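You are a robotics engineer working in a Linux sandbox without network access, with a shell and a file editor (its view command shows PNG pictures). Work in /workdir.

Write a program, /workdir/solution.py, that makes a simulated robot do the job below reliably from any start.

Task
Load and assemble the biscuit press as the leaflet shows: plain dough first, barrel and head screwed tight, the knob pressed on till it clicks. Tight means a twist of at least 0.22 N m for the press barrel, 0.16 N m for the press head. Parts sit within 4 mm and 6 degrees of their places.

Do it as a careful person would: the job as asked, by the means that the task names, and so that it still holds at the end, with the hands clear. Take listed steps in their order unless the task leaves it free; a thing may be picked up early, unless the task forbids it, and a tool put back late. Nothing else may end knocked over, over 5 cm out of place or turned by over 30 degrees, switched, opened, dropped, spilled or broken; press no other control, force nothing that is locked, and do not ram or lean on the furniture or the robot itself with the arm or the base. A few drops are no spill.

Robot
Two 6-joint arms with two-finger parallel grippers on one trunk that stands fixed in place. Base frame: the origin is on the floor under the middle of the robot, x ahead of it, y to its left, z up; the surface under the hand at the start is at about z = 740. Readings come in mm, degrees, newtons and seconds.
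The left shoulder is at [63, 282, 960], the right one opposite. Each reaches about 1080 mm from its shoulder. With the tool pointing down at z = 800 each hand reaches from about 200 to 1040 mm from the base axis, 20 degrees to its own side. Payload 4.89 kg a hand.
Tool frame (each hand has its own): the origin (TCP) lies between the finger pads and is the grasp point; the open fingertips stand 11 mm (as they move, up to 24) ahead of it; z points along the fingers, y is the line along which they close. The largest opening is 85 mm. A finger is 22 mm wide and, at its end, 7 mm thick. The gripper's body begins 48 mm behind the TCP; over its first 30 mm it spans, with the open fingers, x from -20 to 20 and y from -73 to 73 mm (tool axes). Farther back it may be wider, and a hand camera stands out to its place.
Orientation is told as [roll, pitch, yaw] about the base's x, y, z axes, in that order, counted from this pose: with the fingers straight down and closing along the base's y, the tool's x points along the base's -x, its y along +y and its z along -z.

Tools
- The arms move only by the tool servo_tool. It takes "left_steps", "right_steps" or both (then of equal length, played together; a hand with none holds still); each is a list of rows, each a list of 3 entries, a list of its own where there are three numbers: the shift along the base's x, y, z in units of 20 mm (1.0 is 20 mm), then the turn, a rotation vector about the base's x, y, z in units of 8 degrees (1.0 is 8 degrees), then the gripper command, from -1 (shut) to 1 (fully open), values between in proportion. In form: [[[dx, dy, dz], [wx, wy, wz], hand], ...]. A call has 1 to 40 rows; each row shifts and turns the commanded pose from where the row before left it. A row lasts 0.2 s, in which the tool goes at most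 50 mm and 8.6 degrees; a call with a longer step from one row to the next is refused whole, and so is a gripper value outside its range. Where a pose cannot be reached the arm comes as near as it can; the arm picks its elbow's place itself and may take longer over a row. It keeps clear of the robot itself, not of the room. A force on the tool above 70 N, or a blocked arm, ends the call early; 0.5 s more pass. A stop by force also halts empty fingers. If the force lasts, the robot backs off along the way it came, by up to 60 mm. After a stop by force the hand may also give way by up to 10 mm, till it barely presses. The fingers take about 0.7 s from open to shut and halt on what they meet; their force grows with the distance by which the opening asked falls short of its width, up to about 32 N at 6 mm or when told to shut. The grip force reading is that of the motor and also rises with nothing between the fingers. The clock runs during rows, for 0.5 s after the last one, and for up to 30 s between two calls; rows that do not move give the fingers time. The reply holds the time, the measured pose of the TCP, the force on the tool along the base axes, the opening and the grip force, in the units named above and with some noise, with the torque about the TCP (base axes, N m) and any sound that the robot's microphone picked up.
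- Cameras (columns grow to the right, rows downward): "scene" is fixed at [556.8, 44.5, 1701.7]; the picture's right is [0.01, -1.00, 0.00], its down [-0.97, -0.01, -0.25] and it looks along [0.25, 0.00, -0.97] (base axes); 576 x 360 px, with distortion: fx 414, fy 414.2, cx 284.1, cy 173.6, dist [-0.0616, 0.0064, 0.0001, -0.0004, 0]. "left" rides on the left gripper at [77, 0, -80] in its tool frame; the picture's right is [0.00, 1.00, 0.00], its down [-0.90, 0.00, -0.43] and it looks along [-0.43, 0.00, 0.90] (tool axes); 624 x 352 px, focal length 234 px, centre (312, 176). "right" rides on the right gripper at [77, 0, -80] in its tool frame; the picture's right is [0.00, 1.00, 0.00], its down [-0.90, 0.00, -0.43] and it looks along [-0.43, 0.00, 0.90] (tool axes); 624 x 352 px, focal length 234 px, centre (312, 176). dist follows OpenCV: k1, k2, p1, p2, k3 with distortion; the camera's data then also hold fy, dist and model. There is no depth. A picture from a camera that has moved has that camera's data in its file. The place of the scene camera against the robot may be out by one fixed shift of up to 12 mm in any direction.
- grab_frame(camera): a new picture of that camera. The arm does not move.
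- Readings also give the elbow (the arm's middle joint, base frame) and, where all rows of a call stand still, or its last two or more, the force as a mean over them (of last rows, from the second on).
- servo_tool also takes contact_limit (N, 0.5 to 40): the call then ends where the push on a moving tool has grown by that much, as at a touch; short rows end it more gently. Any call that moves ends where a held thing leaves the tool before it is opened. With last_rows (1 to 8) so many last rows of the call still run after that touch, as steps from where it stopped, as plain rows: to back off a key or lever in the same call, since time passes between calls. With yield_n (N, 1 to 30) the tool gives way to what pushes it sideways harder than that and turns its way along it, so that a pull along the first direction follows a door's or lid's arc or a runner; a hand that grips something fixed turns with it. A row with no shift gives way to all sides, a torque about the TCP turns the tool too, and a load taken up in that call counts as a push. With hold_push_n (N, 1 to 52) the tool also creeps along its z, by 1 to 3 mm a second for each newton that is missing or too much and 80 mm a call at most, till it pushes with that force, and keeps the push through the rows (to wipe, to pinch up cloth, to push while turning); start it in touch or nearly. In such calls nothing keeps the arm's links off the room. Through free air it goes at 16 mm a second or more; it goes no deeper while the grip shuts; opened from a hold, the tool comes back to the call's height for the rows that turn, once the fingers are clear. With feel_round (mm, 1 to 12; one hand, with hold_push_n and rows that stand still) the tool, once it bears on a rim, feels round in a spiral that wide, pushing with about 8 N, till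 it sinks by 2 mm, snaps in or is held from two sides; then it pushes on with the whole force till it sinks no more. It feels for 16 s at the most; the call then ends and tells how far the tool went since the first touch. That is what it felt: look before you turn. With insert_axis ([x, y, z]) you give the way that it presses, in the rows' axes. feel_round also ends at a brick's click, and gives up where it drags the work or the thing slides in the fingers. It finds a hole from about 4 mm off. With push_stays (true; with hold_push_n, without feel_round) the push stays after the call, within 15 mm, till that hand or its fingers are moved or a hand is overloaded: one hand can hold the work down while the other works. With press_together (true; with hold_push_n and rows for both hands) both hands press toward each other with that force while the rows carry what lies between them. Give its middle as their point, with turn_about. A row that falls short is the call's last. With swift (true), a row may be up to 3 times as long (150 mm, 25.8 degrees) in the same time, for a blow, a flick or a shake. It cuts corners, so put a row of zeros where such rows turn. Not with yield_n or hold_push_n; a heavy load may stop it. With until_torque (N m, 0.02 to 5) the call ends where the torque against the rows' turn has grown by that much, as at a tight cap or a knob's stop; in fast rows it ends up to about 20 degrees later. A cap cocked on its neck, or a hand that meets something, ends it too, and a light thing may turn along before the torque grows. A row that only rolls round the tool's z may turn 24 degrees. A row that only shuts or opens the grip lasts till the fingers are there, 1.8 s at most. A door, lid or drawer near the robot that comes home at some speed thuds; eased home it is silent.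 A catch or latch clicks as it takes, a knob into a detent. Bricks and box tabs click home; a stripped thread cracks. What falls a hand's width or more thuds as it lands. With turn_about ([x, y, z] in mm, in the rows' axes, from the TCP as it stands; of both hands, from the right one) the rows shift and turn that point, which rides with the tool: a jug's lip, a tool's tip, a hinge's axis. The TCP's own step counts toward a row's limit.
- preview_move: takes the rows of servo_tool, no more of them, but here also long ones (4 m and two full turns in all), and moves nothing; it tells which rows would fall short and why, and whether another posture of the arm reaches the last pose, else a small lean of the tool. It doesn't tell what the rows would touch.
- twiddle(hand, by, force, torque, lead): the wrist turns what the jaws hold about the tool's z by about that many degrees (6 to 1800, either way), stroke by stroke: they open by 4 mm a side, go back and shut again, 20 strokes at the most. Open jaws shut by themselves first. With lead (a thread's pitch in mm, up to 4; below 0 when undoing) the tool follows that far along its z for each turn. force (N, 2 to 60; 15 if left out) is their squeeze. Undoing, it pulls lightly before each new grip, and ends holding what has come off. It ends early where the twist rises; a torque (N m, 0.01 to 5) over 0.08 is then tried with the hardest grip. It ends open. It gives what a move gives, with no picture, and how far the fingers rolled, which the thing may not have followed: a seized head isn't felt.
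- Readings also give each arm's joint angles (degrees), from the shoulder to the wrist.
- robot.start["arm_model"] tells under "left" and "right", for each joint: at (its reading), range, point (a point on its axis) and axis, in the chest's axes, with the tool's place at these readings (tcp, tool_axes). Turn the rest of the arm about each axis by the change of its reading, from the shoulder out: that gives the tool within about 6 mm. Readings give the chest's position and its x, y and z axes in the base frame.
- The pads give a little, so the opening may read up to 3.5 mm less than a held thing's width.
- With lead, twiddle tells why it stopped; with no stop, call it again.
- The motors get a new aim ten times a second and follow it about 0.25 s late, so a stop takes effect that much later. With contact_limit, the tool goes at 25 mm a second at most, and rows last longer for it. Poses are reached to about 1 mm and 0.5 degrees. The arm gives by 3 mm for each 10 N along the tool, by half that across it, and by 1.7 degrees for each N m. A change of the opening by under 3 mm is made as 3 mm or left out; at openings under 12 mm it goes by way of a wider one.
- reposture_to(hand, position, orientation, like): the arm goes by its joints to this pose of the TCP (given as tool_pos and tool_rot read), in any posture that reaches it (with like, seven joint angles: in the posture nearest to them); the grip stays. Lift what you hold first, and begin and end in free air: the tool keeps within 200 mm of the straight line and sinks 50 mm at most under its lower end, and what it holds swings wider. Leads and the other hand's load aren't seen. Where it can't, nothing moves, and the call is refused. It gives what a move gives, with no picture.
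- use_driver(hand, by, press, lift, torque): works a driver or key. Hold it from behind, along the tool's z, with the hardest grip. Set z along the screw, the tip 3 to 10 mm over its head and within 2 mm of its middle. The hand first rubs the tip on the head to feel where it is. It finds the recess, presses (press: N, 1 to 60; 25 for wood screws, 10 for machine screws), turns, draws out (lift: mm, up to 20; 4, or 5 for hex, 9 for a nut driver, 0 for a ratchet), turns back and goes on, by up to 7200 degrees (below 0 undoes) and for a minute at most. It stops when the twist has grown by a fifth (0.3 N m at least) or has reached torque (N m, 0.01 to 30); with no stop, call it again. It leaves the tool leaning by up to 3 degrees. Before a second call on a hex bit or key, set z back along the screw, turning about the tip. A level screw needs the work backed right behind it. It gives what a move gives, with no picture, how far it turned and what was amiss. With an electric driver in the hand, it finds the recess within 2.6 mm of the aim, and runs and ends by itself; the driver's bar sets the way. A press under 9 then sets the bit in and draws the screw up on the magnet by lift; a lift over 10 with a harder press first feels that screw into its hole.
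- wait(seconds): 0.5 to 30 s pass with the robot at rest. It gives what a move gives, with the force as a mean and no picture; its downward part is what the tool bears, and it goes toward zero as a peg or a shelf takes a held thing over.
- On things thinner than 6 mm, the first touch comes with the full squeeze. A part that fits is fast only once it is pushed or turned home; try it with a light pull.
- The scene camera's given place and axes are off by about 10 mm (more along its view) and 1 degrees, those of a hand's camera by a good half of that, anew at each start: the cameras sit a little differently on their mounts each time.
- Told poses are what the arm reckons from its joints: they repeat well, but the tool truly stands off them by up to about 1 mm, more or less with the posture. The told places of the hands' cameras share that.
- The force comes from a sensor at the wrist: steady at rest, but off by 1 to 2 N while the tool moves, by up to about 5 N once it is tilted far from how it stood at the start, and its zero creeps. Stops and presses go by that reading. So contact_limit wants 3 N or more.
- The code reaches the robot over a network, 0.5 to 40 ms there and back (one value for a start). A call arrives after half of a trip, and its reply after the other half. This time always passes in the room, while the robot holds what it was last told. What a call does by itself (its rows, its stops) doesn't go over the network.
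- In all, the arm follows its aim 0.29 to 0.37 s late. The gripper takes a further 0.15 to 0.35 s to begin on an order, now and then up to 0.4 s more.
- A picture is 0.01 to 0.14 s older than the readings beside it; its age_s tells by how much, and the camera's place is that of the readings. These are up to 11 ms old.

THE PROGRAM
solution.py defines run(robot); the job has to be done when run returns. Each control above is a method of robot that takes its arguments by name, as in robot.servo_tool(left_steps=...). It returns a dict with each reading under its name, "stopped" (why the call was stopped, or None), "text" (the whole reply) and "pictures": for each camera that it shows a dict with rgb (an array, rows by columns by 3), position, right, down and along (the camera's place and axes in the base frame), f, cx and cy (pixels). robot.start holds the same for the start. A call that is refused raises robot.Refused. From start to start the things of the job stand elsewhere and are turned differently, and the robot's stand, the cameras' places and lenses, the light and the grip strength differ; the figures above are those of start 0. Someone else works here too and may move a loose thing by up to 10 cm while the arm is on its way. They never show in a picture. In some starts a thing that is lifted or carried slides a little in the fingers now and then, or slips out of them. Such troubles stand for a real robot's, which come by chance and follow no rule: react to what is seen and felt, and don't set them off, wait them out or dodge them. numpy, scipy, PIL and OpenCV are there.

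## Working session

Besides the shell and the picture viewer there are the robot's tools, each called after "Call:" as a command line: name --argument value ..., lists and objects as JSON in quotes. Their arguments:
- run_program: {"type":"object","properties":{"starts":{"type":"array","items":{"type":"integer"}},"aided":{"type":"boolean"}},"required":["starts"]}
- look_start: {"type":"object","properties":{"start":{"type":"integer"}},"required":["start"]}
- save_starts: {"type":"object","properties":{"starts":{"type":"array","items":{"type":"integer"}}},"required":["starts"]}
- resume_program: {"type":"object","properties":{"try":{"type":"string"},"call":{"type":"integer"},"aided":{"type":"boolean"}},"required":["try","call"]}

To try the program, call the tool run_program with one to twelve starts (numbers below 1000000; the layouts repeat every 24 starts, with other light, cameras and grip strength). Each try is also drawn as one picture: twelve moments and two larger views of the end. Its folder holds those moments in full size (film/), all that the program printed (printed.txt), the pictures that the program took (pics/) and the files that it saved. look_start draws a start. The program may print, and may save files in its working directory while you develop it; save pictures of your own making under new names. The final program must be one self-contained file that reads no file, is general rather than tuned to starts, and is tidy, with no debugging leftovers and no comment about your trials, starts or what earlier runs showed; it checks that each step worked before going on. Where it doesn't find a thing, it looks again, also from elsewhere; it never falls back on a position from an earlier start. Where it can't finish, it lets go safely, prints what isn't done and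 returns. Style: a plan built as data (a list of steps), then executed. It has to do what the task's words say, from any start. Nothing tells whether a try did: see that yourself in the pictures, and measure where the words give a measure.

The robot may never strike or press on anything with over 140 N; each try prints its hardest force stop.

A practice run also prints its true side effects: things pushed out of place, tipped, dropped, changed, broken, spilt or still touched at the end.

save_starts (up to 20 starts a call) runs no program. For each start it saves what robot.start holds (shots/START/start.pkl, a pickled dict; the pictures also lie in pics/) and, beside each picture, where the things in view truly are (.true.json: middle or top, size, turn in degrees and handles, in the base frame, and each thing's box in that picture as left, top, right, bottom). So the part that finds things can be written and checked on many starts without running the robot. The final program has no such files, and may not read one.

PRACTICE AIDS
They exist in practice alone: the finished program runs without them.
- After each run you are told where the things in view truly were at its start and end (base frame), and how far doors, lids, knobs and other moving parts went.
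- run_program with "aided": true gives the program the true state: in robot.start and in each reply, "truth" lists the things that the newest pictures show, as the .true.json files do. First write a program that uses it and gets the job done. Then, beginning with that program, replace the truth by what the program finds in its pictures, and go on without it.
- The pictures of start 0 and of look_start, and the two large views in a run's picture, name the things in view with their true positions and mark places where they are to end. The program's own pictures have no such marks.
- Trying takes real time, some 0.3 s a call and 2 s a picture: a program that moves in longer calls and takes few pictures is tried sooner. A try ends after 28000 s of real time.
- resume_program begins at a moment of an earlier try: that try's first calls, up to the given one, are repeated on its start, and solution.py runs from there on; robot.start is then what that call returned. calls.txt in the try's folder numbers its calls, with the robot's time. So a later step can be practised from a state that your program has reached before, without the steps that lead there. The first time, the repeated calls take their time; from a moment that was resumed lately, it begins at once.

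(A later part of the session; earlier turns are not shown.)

```bash
cd /workdir; cat dev/lg.sh; ls runs/078_start16; cat dev/x_debug.py
```

```text
#!/bin/bash
# lg.sh RUN from to : filtered log between call numbers
awk -v a=${2:-0} -v b=${3:-99999} '{n=substr($1,2)+0} n>=a && n<=b' /workdir/runs/$1/log.txt | grep -v "${4:-contact_limit\|hold_push\| {\} }" | cut -c1-${W:-210}
calls.txt
film
film.png
log.txt
pics
pics.pkl
printed.txt
solution.py
start.pkl


# ================================================================== DEBUG HARNESS (not in the final file)
import pickle, time, traceback
NAMES={'foot':'biscuit press foot','disc':'star disc','plain':'plain dough log','cocoa':'cocoa dough log','piston':'press piston','rod':'press rod','barrel':'press barrel','head':'press head','knob':'press knob','holder':'beech holder'}
D=dict(T={},t=0,n=0,pics=[],crew=None,last={})
LOG=open('log.txt','w')
def log(*a):
    LOG.write(f"[{D['n']} t{D['t']:.0f}] "+' '.join(str(np.round(x,2).tolist()) if isinstance(x,(np.ndarray,float)) else str(x) for x in a)+'\n'); LOG.flush()
class Spy:
    def __init__(s,r): s.r=r; s.start=r.start; s.Refused=r.Refused; s.see(r.start)
    def see(s,rep):
        t=rep.get('truth') or []
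        if isinstance(t,dict): t=t.get('things',t)
        D['last']={o['name']:o for o in t}
        for o in t:
            old=D['T'].get(o['name']); c=D['crew']
            held=[NAMES[h.hold.thing.name] for h in c.hands if h.hold] if c else []
            if old and o['name'] not in held and norm(np.subtract(old['centre'],o['centre']))>4 and 'door' not in o['name']: log('  truth moved',o['name'],old['centre'],o['centre'],o.get('tilt'))
            D['T'][o['name']]=o
    def servo_tool(s,**k):
        rep=s.r.servo_tool(**k); D['n']+=1; D['t']=rep['time_s']; side='left' if 'left_steps' in k else 'right'
        ex=[l for l in rep['text'].splitlines() if l.startswith('heard')]
        rows=k[side+'_steps']; opts={a:b for a,b in k.items() if 'steps' not in a}
        if rep.get('stopped') or ex or opts or D.get('verbose'): log('   ',side[0],len(rows),np.sum([r[0] for r in rows],0)*20,opts,rep[side+'_tool_pos'],'F',rep[side+'_contact_force'],'T',rep[side+'_torque'][2],'w',rep[side+'_gripper_width'],rep[side+'_grasp_force'],(rep.get('stopped') or '')[8:75],ex)
        return rep
    def grab_frame(s,**k):
        rep=s.r.grab_frame(**k); D['n']+=1; s.see(rep); return rep
def err(t):
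    o=D['T'].get(NAMES[t.name])
    return '?' if not o else f"err {np.round(t.middle-o['centre'],1).tolist()} tilt {t.tilt:.1f}/{o['tilt']}"
def wrap(owner,name,after=None,before=None):
    f=owner[name] if isinstance(owner,dict) else getattr(owner,name)
    def g(*a,**k):
        b=before(*a,**k) if before else None
        r=f(*a,**k)
        if after: after(r,b,*a,**k)
        return r
    if isinstance(owner,dict): owner[name]=g
    else: setattr(owner,name,g)
def keep(p,b,hand):
    c=D['crew']; p.k=len(D['pics'])
    D['pics'].append(dict(n=D['n'],side=hand.side,rgb=cv2.imencode('.png',np.ascontiguousarray(p.rgb))[1],f=p.focal,cx=p.centre[0]+.5,cy=p.centre[1]+.5,axes=p.told_axes,pos=hand.pos,opening=hand.opening,lens_axes=hand.lens_axes,fix=hand.lens_fix,truth=dict(D['T']),
      things={k:(t.pos.copy(),t.rot.copy()) for k,t in c.scene.things.items()} if c.scene else {},board=(c.scene.board.pos,c.scene.board.rot) if c.scene else None,white=dict(c.scene.white) if c.scene else None,fitted=list(c.fitted),site=c.site,tops=dict(c.scene.tops) if c.scene else None,hold=hand.hold and (hand.hold.thing.name,hand.hold.thing.pos.copy(),hand.hold.thing.rot.copy())))
wrap(Hand,'look',keep)
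wrap(Crew,'__init__',lambda r,b,c,robot:D.update(crew=c))
def searched(r,b,sc,name,pics,least):
    t=sc.things.get(name); o=D['T'].get(NAMES[name])
    if len(pics)>4 and t and o and norm((t.middle-o['centre'])[:2])<2.5 and abs(t.tilt-o['tilt'])<5: return
    log('search',name,[p.k for p in pics][:1],len(pics),'MISSING' if t is None else f'{np.round(t.middle).tolist()} {err(t)} m={sc.match(t,pics):.2f}',f'{time.process_time()-b:.1f}s')
wrap(Scene,'search',searched,lambda *a:time.process_time())
wrap(Crew,'pick',lambda r,b,c,h:log('picked w',h.hand.opening,'in hand',h.thing.pos,h.thing.axis))
wrap(Crew,'grasp',None,lambda c,h:log('pick',h.thing.name,h.hand.side,h.pos,'yaw',round(yaw_and_tilt(h.rot)[0]),'slant',round(norm(yaw_and_tilt(h.rot)[1])),'lean',h.lean,'open',h.opening,'cost',h.cost))
def sol(r,b,c,hand,p):
    r=hand.hold.thing; h=b; o=D['last'].get(NAMES[h.name]); w=h.carried(p.tool_pos,p.tool_rot)
    log('  load',h.name,'pic',p.k,'seen-exp',r.middle-h.middle,swing(h.axis,r.axis),'true-exp',None if not o else (o['centre']-w.middle)@p.tool_rot,o and o['tilt'],'col',round(c.scene.colour_share(w,p),2),'sq',hand.squeeze)
wrap(Crew,'follow_load',sol,lambda c,h,p:h.hold.thing.copy())
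wrap(globals(),'bring_back',lambda r,b,c:log('brought back',b,c.known('foot').pos,c.site),lambda c:c.known('foot').pos.copy())
wrap(Crew,'tip_up',lambda r,b,c,t:log('tipped',t.name,r))
wrap(globals(),'run_down',lambda r,b,h,l:log('run down from',b,r,h.pos[2]),lambda h,l:h.load.pos[2]-D['crew'].seat(h.hold.thing.name)[2])
wrap(Crew,'set_down',lambda r,b,c,h,*a,**k:log('set down',b,c.scene.things[b].pos,c.scene.things[b].tilt),lambda c,h,*a,**k:h.hold.thing.name)
G=globals()
wrap(G,'sight_press',lambda r,b,c,p:log('  press pic',p.k,p.hand.side[0],c.scene.things['foot'].pos[:2],'shift',(c.scene.things['foot'].pos-b)[:2],err(c.scene.things['foot'])),lambda c,p:c.scene.things['foot'].pos.copy())
wrap(G,'touch_top',lambda r,b,c,h,n,*a:log('touch',n,float(r)))
wrap(G,'steadying_pose',lambda r,b,*a,**k:log('steady',r[0].side,r[1],round(azimuth(r[2][:,2])),round(angle_between(r[2][:,2],-UP)),r[0].kin.solve(r[1],r[2])[0].round()))
wrap(G,'twist',lambda *a:D.update(verbose=False),lambda *a:D.update(verbose=True))
wrap(G,'carry_out',lambda r,b,c,s:(log('== end',s.words,r,f'cpu {time.process_time()-b:.0f}s',*[h.lens_fix for h in c.hands if s.part=='foot']),D.update(verbose=False)),lambda c,s:(D.update(verbose=s.part=='knob' and False),time.process_time())[1])
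wrap(G,'free_hands',None,lambda c:log('!! TROUBLE',traceback.format_exc().strip().splitlines()[-1] if 'Trouble:' in traceback.format_exc()[-200:] else traceback.format_exc()[-900:]))
wrap(Scene,'gone',lambda r,b,sc,t,ps:r and log('gone?',t.name,[p.k for p in ps]))
def tint(r,b,sc,p,pts,c):
    rgb=p.sample(p.rgb,p.project(pts)).mean(0)/sc.white[p.hand.side]; t=-np.diff(rgb)/rgb.sum(); log('tint pic',p.k,c,r,rgb,float(norm(t)),round(azimuth(t)))
wrap(Scene,'tinted',tint)
wrap(Hand,'slip_over',lambda r,b,h,*a:log('wedge',r,h.asked,h.opening,h.squeeze))
wrap(Hand,'cradle',lambda r,b,h,*a:log('cradle',h.asked,h.opening,h.squeeze))
wrap(Crew,'shove',None,lambda c,t:log('shove',t.name))
wrap(Hand,'preset',lambda r,b,h,*a:log('preset',h.asked,h.opening))
wrap(Crew,'survey',None,lambda c:log('survey'))
_run=run
def run(robot):
    if 'arm_model' in robot.start: pickle.dump({**robot.start,'pictures':{k:{**p,'rgb':None} for k,p in robot.start['pictures'].items()}},open('start.pkl','wb'))
    try: _run(Spy(robot))
    except Exception: log(traceback.format_exc()); print(traceback.format_exc()[-600:])
    finally: pickle.dump(D['pics'],open('pics.pkl','wb'))
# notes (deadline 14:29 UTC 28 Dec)
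Leaflet: 1 foot,2 disc,3 barrel(screw),4 plain,5 cocoa,6 piston(boss up),7 head(screw),8 rod,9 knob.
dev/base.py = exploration lib (cat it + run() into solution.py); dev/mont.py montage -> v.png. shots/0..23 saved starts.
board top z=752, table 740. fingertip offset tip(w) in base.py verified. foot loose (2.5N), may be moved freely (no side effect).
foot: 92 dia,27 high, collar dia 64 z+16..27, seat z+16. disc on pedestal (z792-794), grip edges w=45, release w/ tips on rim -> drops in.
barrel 49x100 symmetric; thread starts with bottom at 778, seats at 770, pitch 2.5 (~3.05 turns). running torque .03; foot slips at T=0.0113*(push+3).
pads slip at ~26N axial (grip reading 44). twiddle slow (11 s/120deg). hold_push leaves commanded pose deeper.
layout oddities: knob on side/upside down off board (4,9,12,20,22), piston tilted on edge(16,19), cocoa lying/tilted(16,20); barrel lying in 10 of 24.
rim-pressing tighten FAILS. Two-hand works (run 012): L holds barrel from top yaw -80, lifts 50; R = rv([75,0,0])@down(-90), grips collar (contact 13 ahead of TCP at collar top-2); torque up to .9 no strip; 2deg=.25Nm.
rows that ONLY roll may be 24deg. 
```

```bash
cd /workdir; for s in 16 88 136; do echo "=== $s"; cat runs/078_start$s/printed.txt | cut -c1-400; W=190 dev/lg.sh 078_start$s 0 99999 'search\|survey' | head -60; done
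```

```text
=== 16
[('cocoa', 93, True, 180), ('plain', 93, True, 93), ('plain', 93, True, 180), ('cocoa', 93, True, 180)]
[62 t125] pick cocoa right [884.77, -285.42, 771.13] yaw 91 slant 45 lean 45.0 open 56.6 cost 48.2
[66 t130]     r 10 [-0.35, 0.78, -36.07] {'contact_limit': 5} [884.8, -285.6, 770.9] F [0.9, -0.4, 0.4] T -0.05 w 57.1 0.1  []
[86 t150] cradle 36.7 36.5 1.4
[103 t167] tipped cocoa True
[107 t176]   truth moved cocoa dough log [885.0, -299.0, 759.0] [885.0, -337.0, 757.0] 180
[126 t213] pick plain right [680.96, -19.84, 782.71] yaw 90 slant 45 lean -45.0 open 56.6 cost 50.9
[130 t218]     r 10 [0.17, -0.45, -36.69] {'contact_limit': 5} [680.1, -20.0, 782.2] F [0.1, 0.1, 0.2] T 0.05 w 56.4 0.1  []
[152 t240] cradle 36.7 36.5 1.5
[173 t265]   truth moved plain dough log [680.0, -32.0, 769.0] [681.0, -69.0, 771.0] 93
[178 t278] pick plain right [681.18, -54.77, 783.29] yaw -90 slant 45 lean -45.0 open 56.6 cost 48.27
[182 t282]     r 9 [0.7, -0.2, -35.71] {'contact_limit': 5} [681.4, -54.2, 783.6] F [0.1, 0.3, -0.2] T 0.02 w 57.1 0.1  []
[191 t293]     r 1 [0.0, 0.0, 0.0] {} [681.0, -54.0, 783.6] F [0.3, 0.1, -0.5] T 0.02 w 36.7 0.2 in row 1 (right hand): the held thing left the tool; the commanded  []
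[218 t321]     r 1 [0.0, 0.0, 0.0] {} [681.0, -53.7, 783.5] F [0.8, -0.5, 0.3] T -0.04 w 36.0 0.1 in row 1 (right hand): the held thing left the tool; the commanded  []
[229 t332] cradle 35.5 36.5 0.3
[246 t348] tipped plain True
[250 t353]   truth moved plain dough log [681.0, -70.0, 771.0] [681.0, -83.0, 771.0] 93
[269 t391] pick plain right [680.36, -70.08, 783.55] yaw 88 slant 45 lean 45.0 open 56.6 cost 48.16
[273 t396]     r 10 [-0.21, 0.28, -36.05] {'contact_limit': 5} [679.9, -70.7, 783.5] F [0.5, 0.2, -0.7] T -0.01 w 57.1 0.1  []
[320 t444] cradle 35.5 35.3 0.6
[337 t460] tipped plain True
[342 t470]   truth moved plain dough log [680.0, -83.0, 771.0] [679.0, -115.0, 769.0] 180
[361 t508] pick cocoa right [884.9, -324.46, 770.7] yaw 90 slant 45 lean -45.0 open 56.6 cost 48.17
[365 t513]     r 9 [0.07, -0.4, -35.39] {'contact_limit': 5} [885.0, -323.9, 771.5] F [0.7, 0.0, -0.3] T -0.03 w 56.4 0.1  []
[387 t535] cradle 36.7 36.5 1.9
[408 t561]   truth moved cocoa dough log [884.0, -337.0, 757.0] [884.0, -373.0, 759.0] 93
[413 t573] pick cocoa right [884.18, -386.1, 771.47] yaw 89 slant 45 lean -45.0 open 56.6 cost 48.18
[417 t578]     r 10 [0.04, 0.0, -36.24] {'contact_limit': 5} [883.8, -387.3, 771.8] F [1.5, 1.2, 0.7] T 0.19 w 56.4 0.0  []
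[424 t586]     r 1 [0.0, 0.0, 0.0] {} [883.5, -387.7, 770.7] F [1.2, 2.3, 0.2] T 0.13 w 36.5 0.1 in row 1 (right hand): the held thing left the tool; the commanded  []
[461 t624] cradle 35.5 34.3 1.3
[476 t637]     r 1 [-0.65, 4.35, -4.17] {} [884.7, -324.9, 770.0] F [0.8, 0.2, 0.5] T -0.03 w 34.3 1.7 in row 1 (right hand): the held thing left the tool; the commanded  []
[479 t641] tipped cocoa True
[483 t649]   truth moved cocoa dough log [883.0, -372.0, 759.0] [884.0, -336.0, 757.0] 180
=== 88
[('cocoa', 93, True, 180), ('plain', 93, True, 180), ('plain', 180, False, 180), ('cocoa', 93, True, 180)]
[62 t123] pick cocoa right [884.54, -285.38, 771.17] yaw 91 slant 45 lean 45.0 open 56.6 cost 48.33
[66 t128]     r 9 [-0.57, 0.53, -35.52] {'contact_limit': 5} [884.2, -285.0, 772.1] F [1.9, 1.7, -1.5] T -0.17 w 57.3 0.1  []
[88 t148] cradle 36.7 35.5 1.7
[105 t163] tipped cocoa True
[109 t172]   truth moved cocoa dough log [885.0, -299.0, 759.0] [885.0, -337.0, 757.0] 180
[128 t209] pick plain right [681.25, -19.06, 782.71] yaw -90 slant 45 lean 45.0 open 56.6 cost 52.81
[132 t214]     r 9 [-0.27, -0.04, -35.49] {'contact_limit': 5} [681.4, -19.2, 783.6] F [1.4, 2.1, -0.7] T -0.13 w 56.3 0.1  []
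[144 t225]     r 1 [0.0, 0.0, 0.0] {} [681.3, -20.0, 782.8] F [1.5, 1.4, -1.7] T -0.14 w 38.1 0.0 in row 1 (right hand): the held thing left the tool; the commanded  []
[181 t260] cradle 35.5 35.5 0.4
[202 t280]   truth moved plain dough log [681.0, -32.0, 769.0] [682.0, -67.0, 771.0] 93
[207 t292] pick plain right [682.3, -53.34, 783.3] yaw -87 slant 45 lean -45.0 open 56.6 cost 48.2
[211 t297]     r 9 [-0.07, -0.25, -35.4] {'contact_limit': 5} [683.1, -53.2, 783.3] F [1.9, 2.0, -0.8] T -0.19 w 56.3 0.0  []
[259 t342] cradle 35.5 35.5 1.0
[269 t350]     r 1 [0.26, -5.16, -0.49] {} [685.1, -89.9, 794.4] F [-0.3, -0.9, 0.9] T -0.02 w 35.5 0.4 in row 1 (right hand): the held thing left the tool; the commanded  []
[277 t358] tipped plain True
[281 t362]   truth moved plain dough log [683.0, -67.0, 771.0] [685.0, -102.0, 769.0] 180
[300 t400] pick plain right [690.33, -111.98, 782.71] yaw 120 slant 45 lean 45.0 open 56.6 cost 48.76
[304 t404]     r 10 [0.28, -0.58, -36.4] {'contact_limit': 5} [690.5, -113.0, 783.1] F [-0.4, -2.2, 2.9] T -0.14 w 56.3 0.1  []
[322 t422]     r 1 [0.0, 0.0, 0.0] {} [690.6, -113.4, 782.5] F [-0.2, -1.8, 2.6] T -0.12 w 36.5 0.5 in row 1 (right hand): the held thing left the tool; the commanded  []
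[344 t442] cradle 35.5 35.5 0.0
[355 t451]     r 1 [-2.3, 4.05, -0.93] {} [669.9, -76.6, 795.3] F [0.1, -0.2, 0.1] T -0.01 w 35.5 0.6 in row 1 (right hand): the held thing left the tool; the commanded  []
[366 t467]   truth moved plain dough log [684.0, -103.0, 769.0] [659.0, -61.0, 769.0] 180
[395 t519] pick cocoa right [888.54, -347.42, 770.7] yaw 105 slant 45 lean 45.0 open 56.6 cost 48.47
[399 t524]     r 9 [0.29, 0.02, -35.9] {'contact_limit': 5} [888.1, -348.2, 770.3] F [0.0, -2.1, 3.2] T -0.06 w 56.3 0.0  []
[421 t544] cradle 36.7 37.1 1.5
[432 t553]     r 1 [-1.42, 4.96, -1.53] {} [876.7, -308.1, 781.1] F [1.0, -0.1, 1.3] T -0.02 w 37.1 0.9 in row 1 (right hand): the held thing left the tool; the commanded  []
[443 t568]   truth moved cocoa dough log [885.0, -337.0, 757.0] [871.0, -289.0, 759.0] 93
[448 t580] pick cocoa right [867.64, -276.34, 771.37] yaw 106 slant 44 lean 45.0 open 56.6 cost 48.49
[452 t584]     r 9 [0.26, 0.11, -35.83] {'contact_limit': 5} [868.1, -277.6, 771.0] F [1.4, 2.0, -0.2] T -0.18 w 56.8 0.1  []
[457 t590]     r 1 [0.0, 0.0, 0.0] {} [868.2, -277.1, 771.3] F [1.3, 1.5, -0.5] T -0.15 w 36.8 0.1 in row 1 (right hand): the held thing left the tool; the commanded  []
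[492 t622] cradle 35.5 35.5 0.5
[498 t626]     r 1 [2.18, -4.97, 2.33] {} [872.7, -291.0, 780.6] F [0.9, 0.6, -0.5] T -0.03 w 35.2 0.1 in row 1 (right hand): the held thing left the tool; the commanded  []
[510 t640] tipped cocoa True
[514 t650]   truth moved cocoa dough log [872.0, -291.0, 759.0] [882.0, -323.0, 757.0] 180
=== 136
[('cocoa', 93, True, 180), ('plain', 93, True, 180), ('plain', 93, True, 93), ('cocoa', 180, False, 180)]
[60 t122] pick cocoa right [884.35, -285.59, 771.27] yaw 91 slant 44 lean 45.0 open 56.6 cost 48.22
[64 t127]     r 9 [0.19, -0.61, -35.43] {'contact_limit': 5} [883.7, -286.1, 771.1] F [-1.9, -1.6, 1.4] T 0.2 w 57.0 0.1  []
[72 t135]     r 1 [0.0, 0.0, 0.0] {} [884.2, -285.8, 771.7] F [-2.2, -1.5, 0.9] T 0.23 w 37.4 1.6 in row 1 (right hand): the held thing left the tool; the commanded  []
[107 t169] cradle 35.5 36.0 0.3
[124 t184] tipped cocoa True
[128 t193]   truth moved cocoa dough log [884.0, -301.0, 759.0] [886.0, -331.0, 757.0] 180
[147 t229] pick plain right [674.69, -21.23, 782.71] yaw -60 slant 45 lean 45.0 open 56.6 cost 47.65
[151 t234]     r 9 [0.0, 0.65, -35.89] {'contact_limit': 5} [674.1, -20.2, 782.6] F [-1.0, -2.2, 1.2] T 0.17 w 56.7 0.1  []
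[157 t241]     r 1 [0.0, 0.0, 0.0] {} [674.7, -20.9, 783.1] F [-1.5, -2.4, 0.8] T 0.23 w 36.8 0.0 in row 1 (right hand): the held thing left the tool; the commanded  []
[192 t274] cradle 35.5 33.9 1.4
[213 t294]   truth moved plain dough log [681.0, -32.0, 769.0] [692.0, -67.0, 771.0] 93
[218 t306] pick plain right [684.66, -55.99, 783.37] yaw -58 slant 45 lean -45.0 open 56.6 cost 47.61
[222 t311]     r 10 [-0.06, 0.22, -36.14] {'contact_limit': 5} [685.0, -54.8, 783.7] F [-1.0, -2.1, 0.7] T 0.18 w 56.3 0.1  []
[242 t332]     r 1 [0.0, 0.0, 0.0] {} [684.6, -54.7, 783.2] F [-0.5, -2.2, 0.7] T 0.13 w 45.8 0.1 in row 1 (right hand): the held thing left the tool; the commanded  []
[266 t355] cradle 35.5 36.0 1.1
[277 t364]     r 1 [3.29, -4.77, -1.67] {} [706.2, -90.1, 794.1] F [-0.5, -0.1, 0.8] T 0.0 w 36.0 1.0 in row 1 (right hand): the held thing left the tool; the commanded  []
[284 t371] tipped plain True
[288 t376]   truth moved plain dough log [693.0, -68.0, 771.0] [711.0, -97.0, 769.0] 180
[306 t411] pick plain right [716.3, -107.08, 782.71] yaw -60 slant 45 lean -45.0 open 56.6 cost 47.73
[310 t416]     r 9 [0.28, -0.62, -35.99] {'contact_limit': 5} [716.4, -107.7, 782.8] F [-0.3, -1.3, 1.0] T -0.03 w 56.3 0.0  []
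[336 t442]     r 1 [0.0, 0.0, 0.0] {} [716.1, -106.5, 782.5] F [0.1, -1.1, 0.8] T 0.01 w 36.8 2.1 in row 1 (right hand): the held thing left the tool; the commanded  []
[358 t462] cradle 35.5 36.0 0.9
[369 t472]     r 1 [-3.1, 4.35, -1.63] {} [694.6, -70.5, 793.9] F [0.5, -1.5, 1.9] T 0.0 w 35.7 1.0 in row 1 (right hand): the held thing left the tool; the commanded  []
[380 t483]   truth moved plain dough log [710.0, -97.0, 769.0] [684.0, -55.0, 771.0] 93
[385 t495] pick plain right [691.69, -64.47, 783.3] yaw -55 slant 45 lean 45.0 open 56.6 cost 47.62
[389 t500]     r 9 [-0.21, 0.01, -35.7] {'contact_limit': 5} [692.2, -65.9, 783.1] F [0.5, -1.4, 0.6] T 0.03 w 56.3 0.0  []
[429 t539] cradle 35.5 36.0 0.6
[446 t554] tipped plain True
[450 t559]   truth moved plain dough log [684.0, -55.0, 771.0] [665.0, -30.0, 771.0] 93
[469 t597] pick cocoa right [889.81, -342.11, 770.71] yaw 105 slant 45 lean 45.0 open 56.6 cost 48.46
[473 t602]     r 10 [-0.55, -0.07, -36.69] {'contact_limit': 5} [889.3, -343.2, 769.6] F [0.3, -1.2, 0.8] T 0.07 w 57.0 0.0  []
[513 t642] cradle 35.5 35.7 0.8
[523 t650]     r 1 [-0.97, 4.63, -0.45] {} [879.5, -308.0, 783.8] F [0.0, -1.1, 1.3] T 0.01 w 35.7 1.6 in row 1 (right hand): the held thing left the tool; the commanded  []
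[535 t667]   truth moved cocoa dough log [886.0, -331.0, 757.0] [883.0, -312.0, 757.0] 180
```

```bash
cd /workdir; cat > solution.py <<'E'
def run(robot):
    robot.wait(seconds=0.5)
E
head -5 runs/078_start136/calls.txt; sed -n 64,76p runs/078_start136/calls.txt | cut -c1-250
```

```text
1 1.6 s servo_tool
2 3.1 s servo_tool
3 5.2 s servo_tool
4 6.0 s servo_tool
5 6.9 s servo_tool
64 126.8 s servo_tool
65 127.7 s servo_tool
66 128.6 s servo_tool
67 129.5 s servo_tool
68 130.3 s servo_tool
69 131.6 s servo_tool
70 133.1 s servo_tool
71 134.6 s servo_tool
72 135.1 s servo_tool
73 136.0 s servo_tool
74 136.9 s servo_tool
75 137.8 s servo_tool
76 138.6 s servo_tool
```

Call:
resume_program --try "078_start136" --call 126

```text
start 136: the program ran to its end; ended at 193 s after 1 calls; force stops 0; side effects: press cocoa broken; picture: runs/079_start136/film.png
truly, at the start (base frame, mm): biscuit press foot middle [833.0, 12.0, 765.0], turned 94.0 degrees; star disc middle [832.0, 237.0, 793.0], turned -90.0 degrees; plain dough log middle [681.0, -32.0, 769.0], turned 32.0 degrees; cocoa dough log middle [885.0, -299.0, 759.0], turned -160.0 degrees; press piston middle [757.0, -266.0, 760.0], turned -120.0 degrees; press rod middle [832.0, 167.0, 813.0], turned -90.0 degrees; press barrel middle [752.0, 117.0, 802.0], turned -90.0 degrees; press head middle [915.0, 110.0, 765.0], turned 12.0 degrees; press knob middle [858.0, -199.0, 764.0], turned -145.0 degrees; beech holder middle [832.0, 207.0, 772.0], turned -90.0 degrees; green prep board middle [791.0, 47.0, 746.0], turned -90.0 degrees
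truly, at the end (base frame, mm): biscuit press foot middle [833.0, 12.0, 765.0], turned 94.0 degrees; star disc middle [832.0, 237.0, 793.0], turned -90.0 degrees; plain dough log middle [681.0, -32.0, 769.0], turned 32.0 degrees; cocoa dough log middle [886.0, -331.0, 757.0], turned -97.0 degrees; press piston middle [757.0, -266.0, 760.0], turned -120.0 degrees; press rod middle [832.0, 167.0, 813.0], turned -90.0 degrees; press barrel middle [752.0, 117.0, 802.0], turned -90.0 degrees; press head middle [915.0, 110.0, 765.0], turned 12.0 degrees; press knob middle [858.0, -199.0, 764.0], turned -145.0 degrees; biscuit press leaflet middle [1093.0, -5.0, 873.0], turned -95.0 degrees; green prep board middle [791.0, 47.0, 746.0], turned -90.0 degrees
```

Call:
resume_program --try "078_start136" --call 107

```text
start 136: the program ran to its end; ended at 170 s after 1 calls; force stops 0; side effects: press cocoa broken; press cocoa is still touched; picture: runs/080_start136/film.png
truly, at the start (base frame, mm): biscuit press foot middle [833.0, 12.0, 765.0], turned 94.0 degrees; star disc middle [832.0, 237.0, 793.0], turned -90.0 degrees; plain dough log middle [681.0, -32.0, 769.0], turned 32.0 degrees; cocoa dough log middle [885.0, -299.0, 759.0], turned -160.0 degrees; press piston middle [757.0, -266.0, 760.0], turned -120.0 degrees; press rod middle [832.0, 167.0, 813.0], turned -90.0 degrees; press barrel middle [752.0, 117.0, 802.0], turned -90.0 degrees; press head middle [915.0, 110.0, 765.0], turned 12.0 degrees; press knob middle [858.0, -199.0, 764.0], turned -145.0 degrees; beech holder middle [832.0, 207.0, 772.0], turned -90.0 degrees; green prep board middle [791.0, 47.0, 746.0], turned -90.0 degrees
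truly, at the end (base frame, mm): biscuit press foot middle [833.0, 12.0, 765.0], turned 94.0 degrees; star disc middle [832.0, 237.0, 793.0], turned -90.0 degrees; plain dough log middle [681.0, -32.0, 769.0], turned 32.0 degrees; cocoa dough log middle [884.0, -301.0, 759.0], turned -161.0 degrees; press piston middle [757.0, -266.0, 760.0], turned -120.0 degrees; press rod middle [832.0, 167.0, 813.0], turned -90.0 degrees; press barrel middle [752.0, 117.0, 802.0], turned -90.0 degrees; press head middle [915.0, 110.0, 765.0], turned 12.0 degrees; press knob middle [858.0, -199.0, 764.0], turned -145.0 degrees; green prep board middle [791.0, 47.0, 746.0], turned -90.0 degrees; biscuit press leaflet middle [1093.0, -5.0, 873.0], turned -95.0 degrees
```

Call:
resume_program --try "078_start136" --call 74

```text
start 136: the program ran to its end; ended at 138 s after 1 calls; force stops 0; side effects: press cocoa broken; press cocoa is still touched; picture: runs/081_start136/film.png
truly, at the start (base frame, mm): biscuit press foot middle [833.0, 12.0, 765.0], turned 94.0 degrees; star disc middle [832.0, 237.0, 793.0], turned -90.0 degrees; plain dough log middle [681.0, -32.0, 769.0], turned 32.0 degrees; cocoa dough log middle [885.0, -299.0, 759.0], turned -160.0 degrees; press piston middle [757.0, -266.0, 760.0], turned -120.0 degrees; press rod middle [832.0, 167.0, 813.0], turned -90.0 degrees; press barrel middle [752.0, 117.0, 802.0], turned -90.0 degrees; press head middle [915.0, 110.0, 765.0], turned 12.0 degrees; press knob middle [858.0, -199.0, 764.0], turned -145.0 degrees; beech holder middle [832.0, 207.0, 772.0], turned -90.0 degrees; green prep board middle [791.0, 47.0, 746.0], turned -90.0 degrees
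truly, at the end (base frame, mm): biscuit press foot middle [833.0, 12.0, 765.0], turned 94.0 degrees; star disc middle [832.0, 237.0, 793.0], turned -90.0 degrees; plain dough log middle [681.0, -32.0, 769.0], turned 32.0 degrees; cocoa dough log middle [884.0, -300.0, 759.0], turned -161.0 degrees; press piston middle [757.0, -266.0, 760.0], turned -120.0 degrees; press rod middle [832.0, 167.0, 813.0], turned -90.0 degrees; press barrel middle [752.0, 117.0, 802.0], turned -90.0 degrees; press head middle [915.0, 110.0, 765.0], turned 12.0 degrees; press knob middle [858.0, -199.0, 764.0], turned -145.0 degrees; green prep board middle [791.0, 47.0, 746.0], turned -90.0 degrees; biscuit press leaflet middle [1093.0, -5.0, 873.0], turned -95.0 degrees
```

```bash
cd /workdir; cat dev/p2_shapes.py; cat dev/ed.py
```

```text
# ---------------------------------------------------------------------------------- the things

class Shape:
    """A solid of revolution about z, or with a stretch a block with rounded corners.

    The profile lists (radius, height) corners: along the underside outward, up, and back in.
    """
    CELL, MARGIN, FACETS = 0.25, 50.0, 48

    def __init__(self, colour, profile, stretch=(0.0, 0.0), pitch=3.0):
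        self.colour, self.profile, self.stretch = colour, np.array(profile, float), np.array(stretch)
        self.radius, self.height = self.profile.max(0)
        self.extent = math.hypot(self.radius + norm(self.stretch), self.height / 2)
        self.build_field()
        self.build_edges(pitch)
        self.build_skin()
        hull = cv2.convexHull(np.float32([*self.profile, (0, 0), (0, self.height)]))[:, 0]
        self.rest_tilts = [0.0] + [math.degrees(math.atan2(dz, dr)) for dr, dz in np.roll(hull, -1, 0) - hull
                                   if dz > 8] + [180.0]

    def build_field(self):
        size = ((self.profile.max(0) + 2 * self.MARGIN) / self.CELL).astype(int)
        solid = np.zeros(size[::-1], np.uint8)
        for half in (self.profile, self.profile * [-1, 1]):
            cv2.fillPoly(solid, [np.round((half + self.MARGIN) / self.CELL).astype(np.int32)], 1)
        away = lambda mask: cv2.distanceTransform(mask, cv2.DIST_L2, cv2.DIST_MASK_PRECISE)
        self.field = (away(1 - solid) - away(solid)) * self.CELL

    def build_edges(self, pitch):
        """Samples every edge of a mesh, with its direction and the normals of its two faces."""
        def circle(offset):
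            angle = (np.arange(self.FACETS) + offset) * 2 * np.pi / self.FACETS
            return np.stack([np.cos(angle), np.sin(angle)], -1)

        def spin(section, ring, stretch):
            flat = section[:, None, :1] * ring + np.sign(ring) * stretch
            return np.concatenate([flat, np.broadcast_to(section[:, None, 1:], flat.shape[:2] + (1,))], -1)

        self.rings = spin(self.profile, circle(0.5), self.stretch)
        faces = spin(unit(np.roll(self.profile, -1, 0) - self.profile)[:, ::-1] * [1, -1], circle(1), 0)
        start = np.concatenate([self.rings, self.rings]).reshape(-1, 3)
        span = np.concatenate([np.roll(self.rings, -1, 1), np.roll(self.rings, -1, 0)]).reshape(-1, 3) - start
        sides = np.stack([np.concatenate([faces, faces]),
                          np.concatenate([np.roll(faces, 1, 0), np.roll(faces, 1, 1)])], -2).reshape(-1, 2, 3)
        radius = self.profile[:, 0]
        real = np.repeat(np.r_[radius > 0, np.abs(faces[:, 0, 2]) < 0.99] & np.r_[radius >= 0, radius > 0], self.FACETS)
        count = np.ceil(norm(span) / pitch).astype(int) * real
        edge = np.repeat(np.arange(len(count)), count)
        share = np.concatenate([(np.arange(n) + 0.5) / n for n in count if n])
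        self.points = start[edge] + share[:, None] * span[edge]
        self.spans, self.sides = span[edge] / count[edge, None], sides[edge]
        convex = (np.cross(self.sides[:, 1], self.sides[:, 0]) * self.spans).sum(-1) < 0
        self.crease = convex & ((self.sides[:, 0] * self.sides[:, 1]).sum(-1) < 0.6)

    def build_skin(self, count=120):
        """A few points spread evenly over the surface."""
        following = np.roll(self.profile, -1, 0)
        girth = self.profile[:, 0] + following[:, 0] + self.stretch.sum()
        area = np.r_[0, np.cumsum(norm(following - self.profile) * girth)]
        share = np.linspace(0, area[-1], count + 2)[1:-1]
        radius, z = (np.interp(share, area, np.r_[values, values[0]]) for values in self.profile.T)
        ring = np.stack([np.cos(2.4 * np.arange(count)), np.sin(2.4 * np.arange(count))], -1)
        self.hull = self.rings[:, ::3].reshape(-1, 3)
        self.skin = np.c_[ring * radius[:, None] + np.clip(1.3 * ring, -1, 1) * self.stretch, z]

    def distance(self, points):
        """Signed distance of points in the shape's own frame."""
        flat = np.abs(points[..., :2]) - self.stretch if self.stretch.any() else points[..., :2]
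        radius = norm(np.maximum(flat, 0)) if self.stretch.any() else norm(flat)
        cells = (np.stack([points[..., 2], radius], -1) + self.MARGIN) / self.CELL + 0.5
        inside = np.clip(cells, 0, np.array(self.field.shape) - 1)
        return self.field[inside[..., 0].astype(int), inside[..., 1].astype(int)] + norm(cells - inside) * self.CELL


DOUGH = [(0, 0), (18.4, 0), (19.4, 1), (20, 9), (20, 26), (19.4, 34), (18.4, 35), (0, 35)]
SHAPES = {
    "foot": Shape("copper", [(28, 0), (46, 0), (46, 3), (33.3, 14), (32.2, 17), (32.2, 27), (26.3, 27),
                             (25, 24.5), (25, 16), (18.7, 15.5), (18.7, 14.9)]),
    "disc": Shape("steel", [(0, 0), (24.6, 0), (24.6, 2), (0, 2)]),
    "barrel": Shape("steel", [(22, 0), (24.4, 0), (24.4, 100), (22, 100)]),
    "plain": Shape("yellow", DOUGH),
    "cocoa": Shape("brown", DOUGH),
    "piston": Shape("white", [(0, 0), (21, 0), (21, 10), (11, 10), (11, 26), (7, 26), (5.6, 23), (5.6, 12), (0, 12)]),
    "head": Shape("copper", [(25, 0), (29.8, 0), (29.8, 13.5), (28.4, 16), (11, 16), (11, 26), (6.6, 26),
                             (5.6, 24), (5.6, 10), (25, 10)]),
    "rod": Shape("steel", [(0, 0), (3, 0), (5, 3), (5, 107.5), (3.5, 110), (0, 110)]),
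    "knob": Shape("black", [(0, 0), (11.5, 0), (11.5, 3), (17.5, 9.5), (17.5, 18.5), (15.3, 21.7), (3, 25), (0, 25)]),
    "holder": Shape("tan", [(0, 0), (1, 0), (1, 30), (0, 30)], stretch=(64, 24)),
    "board": Shape("green", [(0, 0), (1, 0), (1, 12), (0, 12)], stretch=(162.8, 296.7), pitch=8),
}
TABLE_TOP = 740.0
BOARD_TOP = TABLE_TOP + SHAPES["board"].height


@dataclass(eq=False)
class Thing:
    name: str
    pos: np.ndarray  # the middle of its underside
    rot: np.ndarray = field(default_factory=lambda: np.eye(3))

    @property
    def shape(self):
        return SHAPES[self.name]

    @property
    def axis(self):
        return self.rot[:, 2]

    @property
    def middle(self):
        return self.pos + self.axis * self.shape.height / 2

    @property
    def tilt(self):
        return angle_between(self.axis, UP)

    @property
    def lowest(self):
        return self.placed(self.shape.hull)[:, 2].min()

    def copy(self):
        return Thing(self.name, self.pos.copy(), self.rot.copy())

    def placed(self, points):
        return points @ self.rot.T + self.pos

    def carried(self, pos, rot):
        """The thing as it stands when the frame that it is given in has this pose."""
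        return Thing(self.name, rot @ self.pos + pos, rot @ self.rot)

    def seen_from(self, pos, rot):
        return Thing(self.name, (self.pos - pos) @ rot, rot.T @ self.rot)

    def distance(self, points):
        return self.shape.distance((points - self.pos) @ self.rot)

    def nudge(self, shift, spin=(0, 0, 0)):
        middle = self.middle + shift
        self.rot = turn(spin) @ self.rot
        self.pos = middle - self.axis * self.shape.height / 2

    def flip(self):
        self.nudge(STILL, 180 * self.rot[:, 0])

    def hides(self, points, eye, margin):
        """Which points it hides from the eye."""
        ray = unit(eye - points)
        along = ((self.middle - points) * ray).sum(-1)
        room = self.shape.extent ** 2 - ((self.middle - points) ** 2).sum(-1) + along ** 2
        half = np.sqrt(np.maximum(room, 0))
        top = self.placed(self.shape.rings)[..., 2].max()
        first, last = np.maximum(along - half, 1.5), np.minimum(along + half, (top - points[:, 2]) / np.maximum(ray[:, 2], 0.01))
        near = np.flatnonzero((room > 0) & (last > first))
        depth = np.linspace(first[near], last[near], 48).T
        hidden = np.zeros(len(points), bool)
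        hidden[near] = self.distance(points[near, None] + depth[..., None] * ray[near, None]).min(-1, initial=9) < margin
        return hidden
"""usage: from ed import sub; sub(file, old, new)"""
def sub(f,old,new):
    s=open('/workdir/dev/'+f).read()
    assert s.count(old)==1,(f,s.count(old),old[:60])
    open('/workdir/dev/'+f,'w').write(s.replace(old,new))
```

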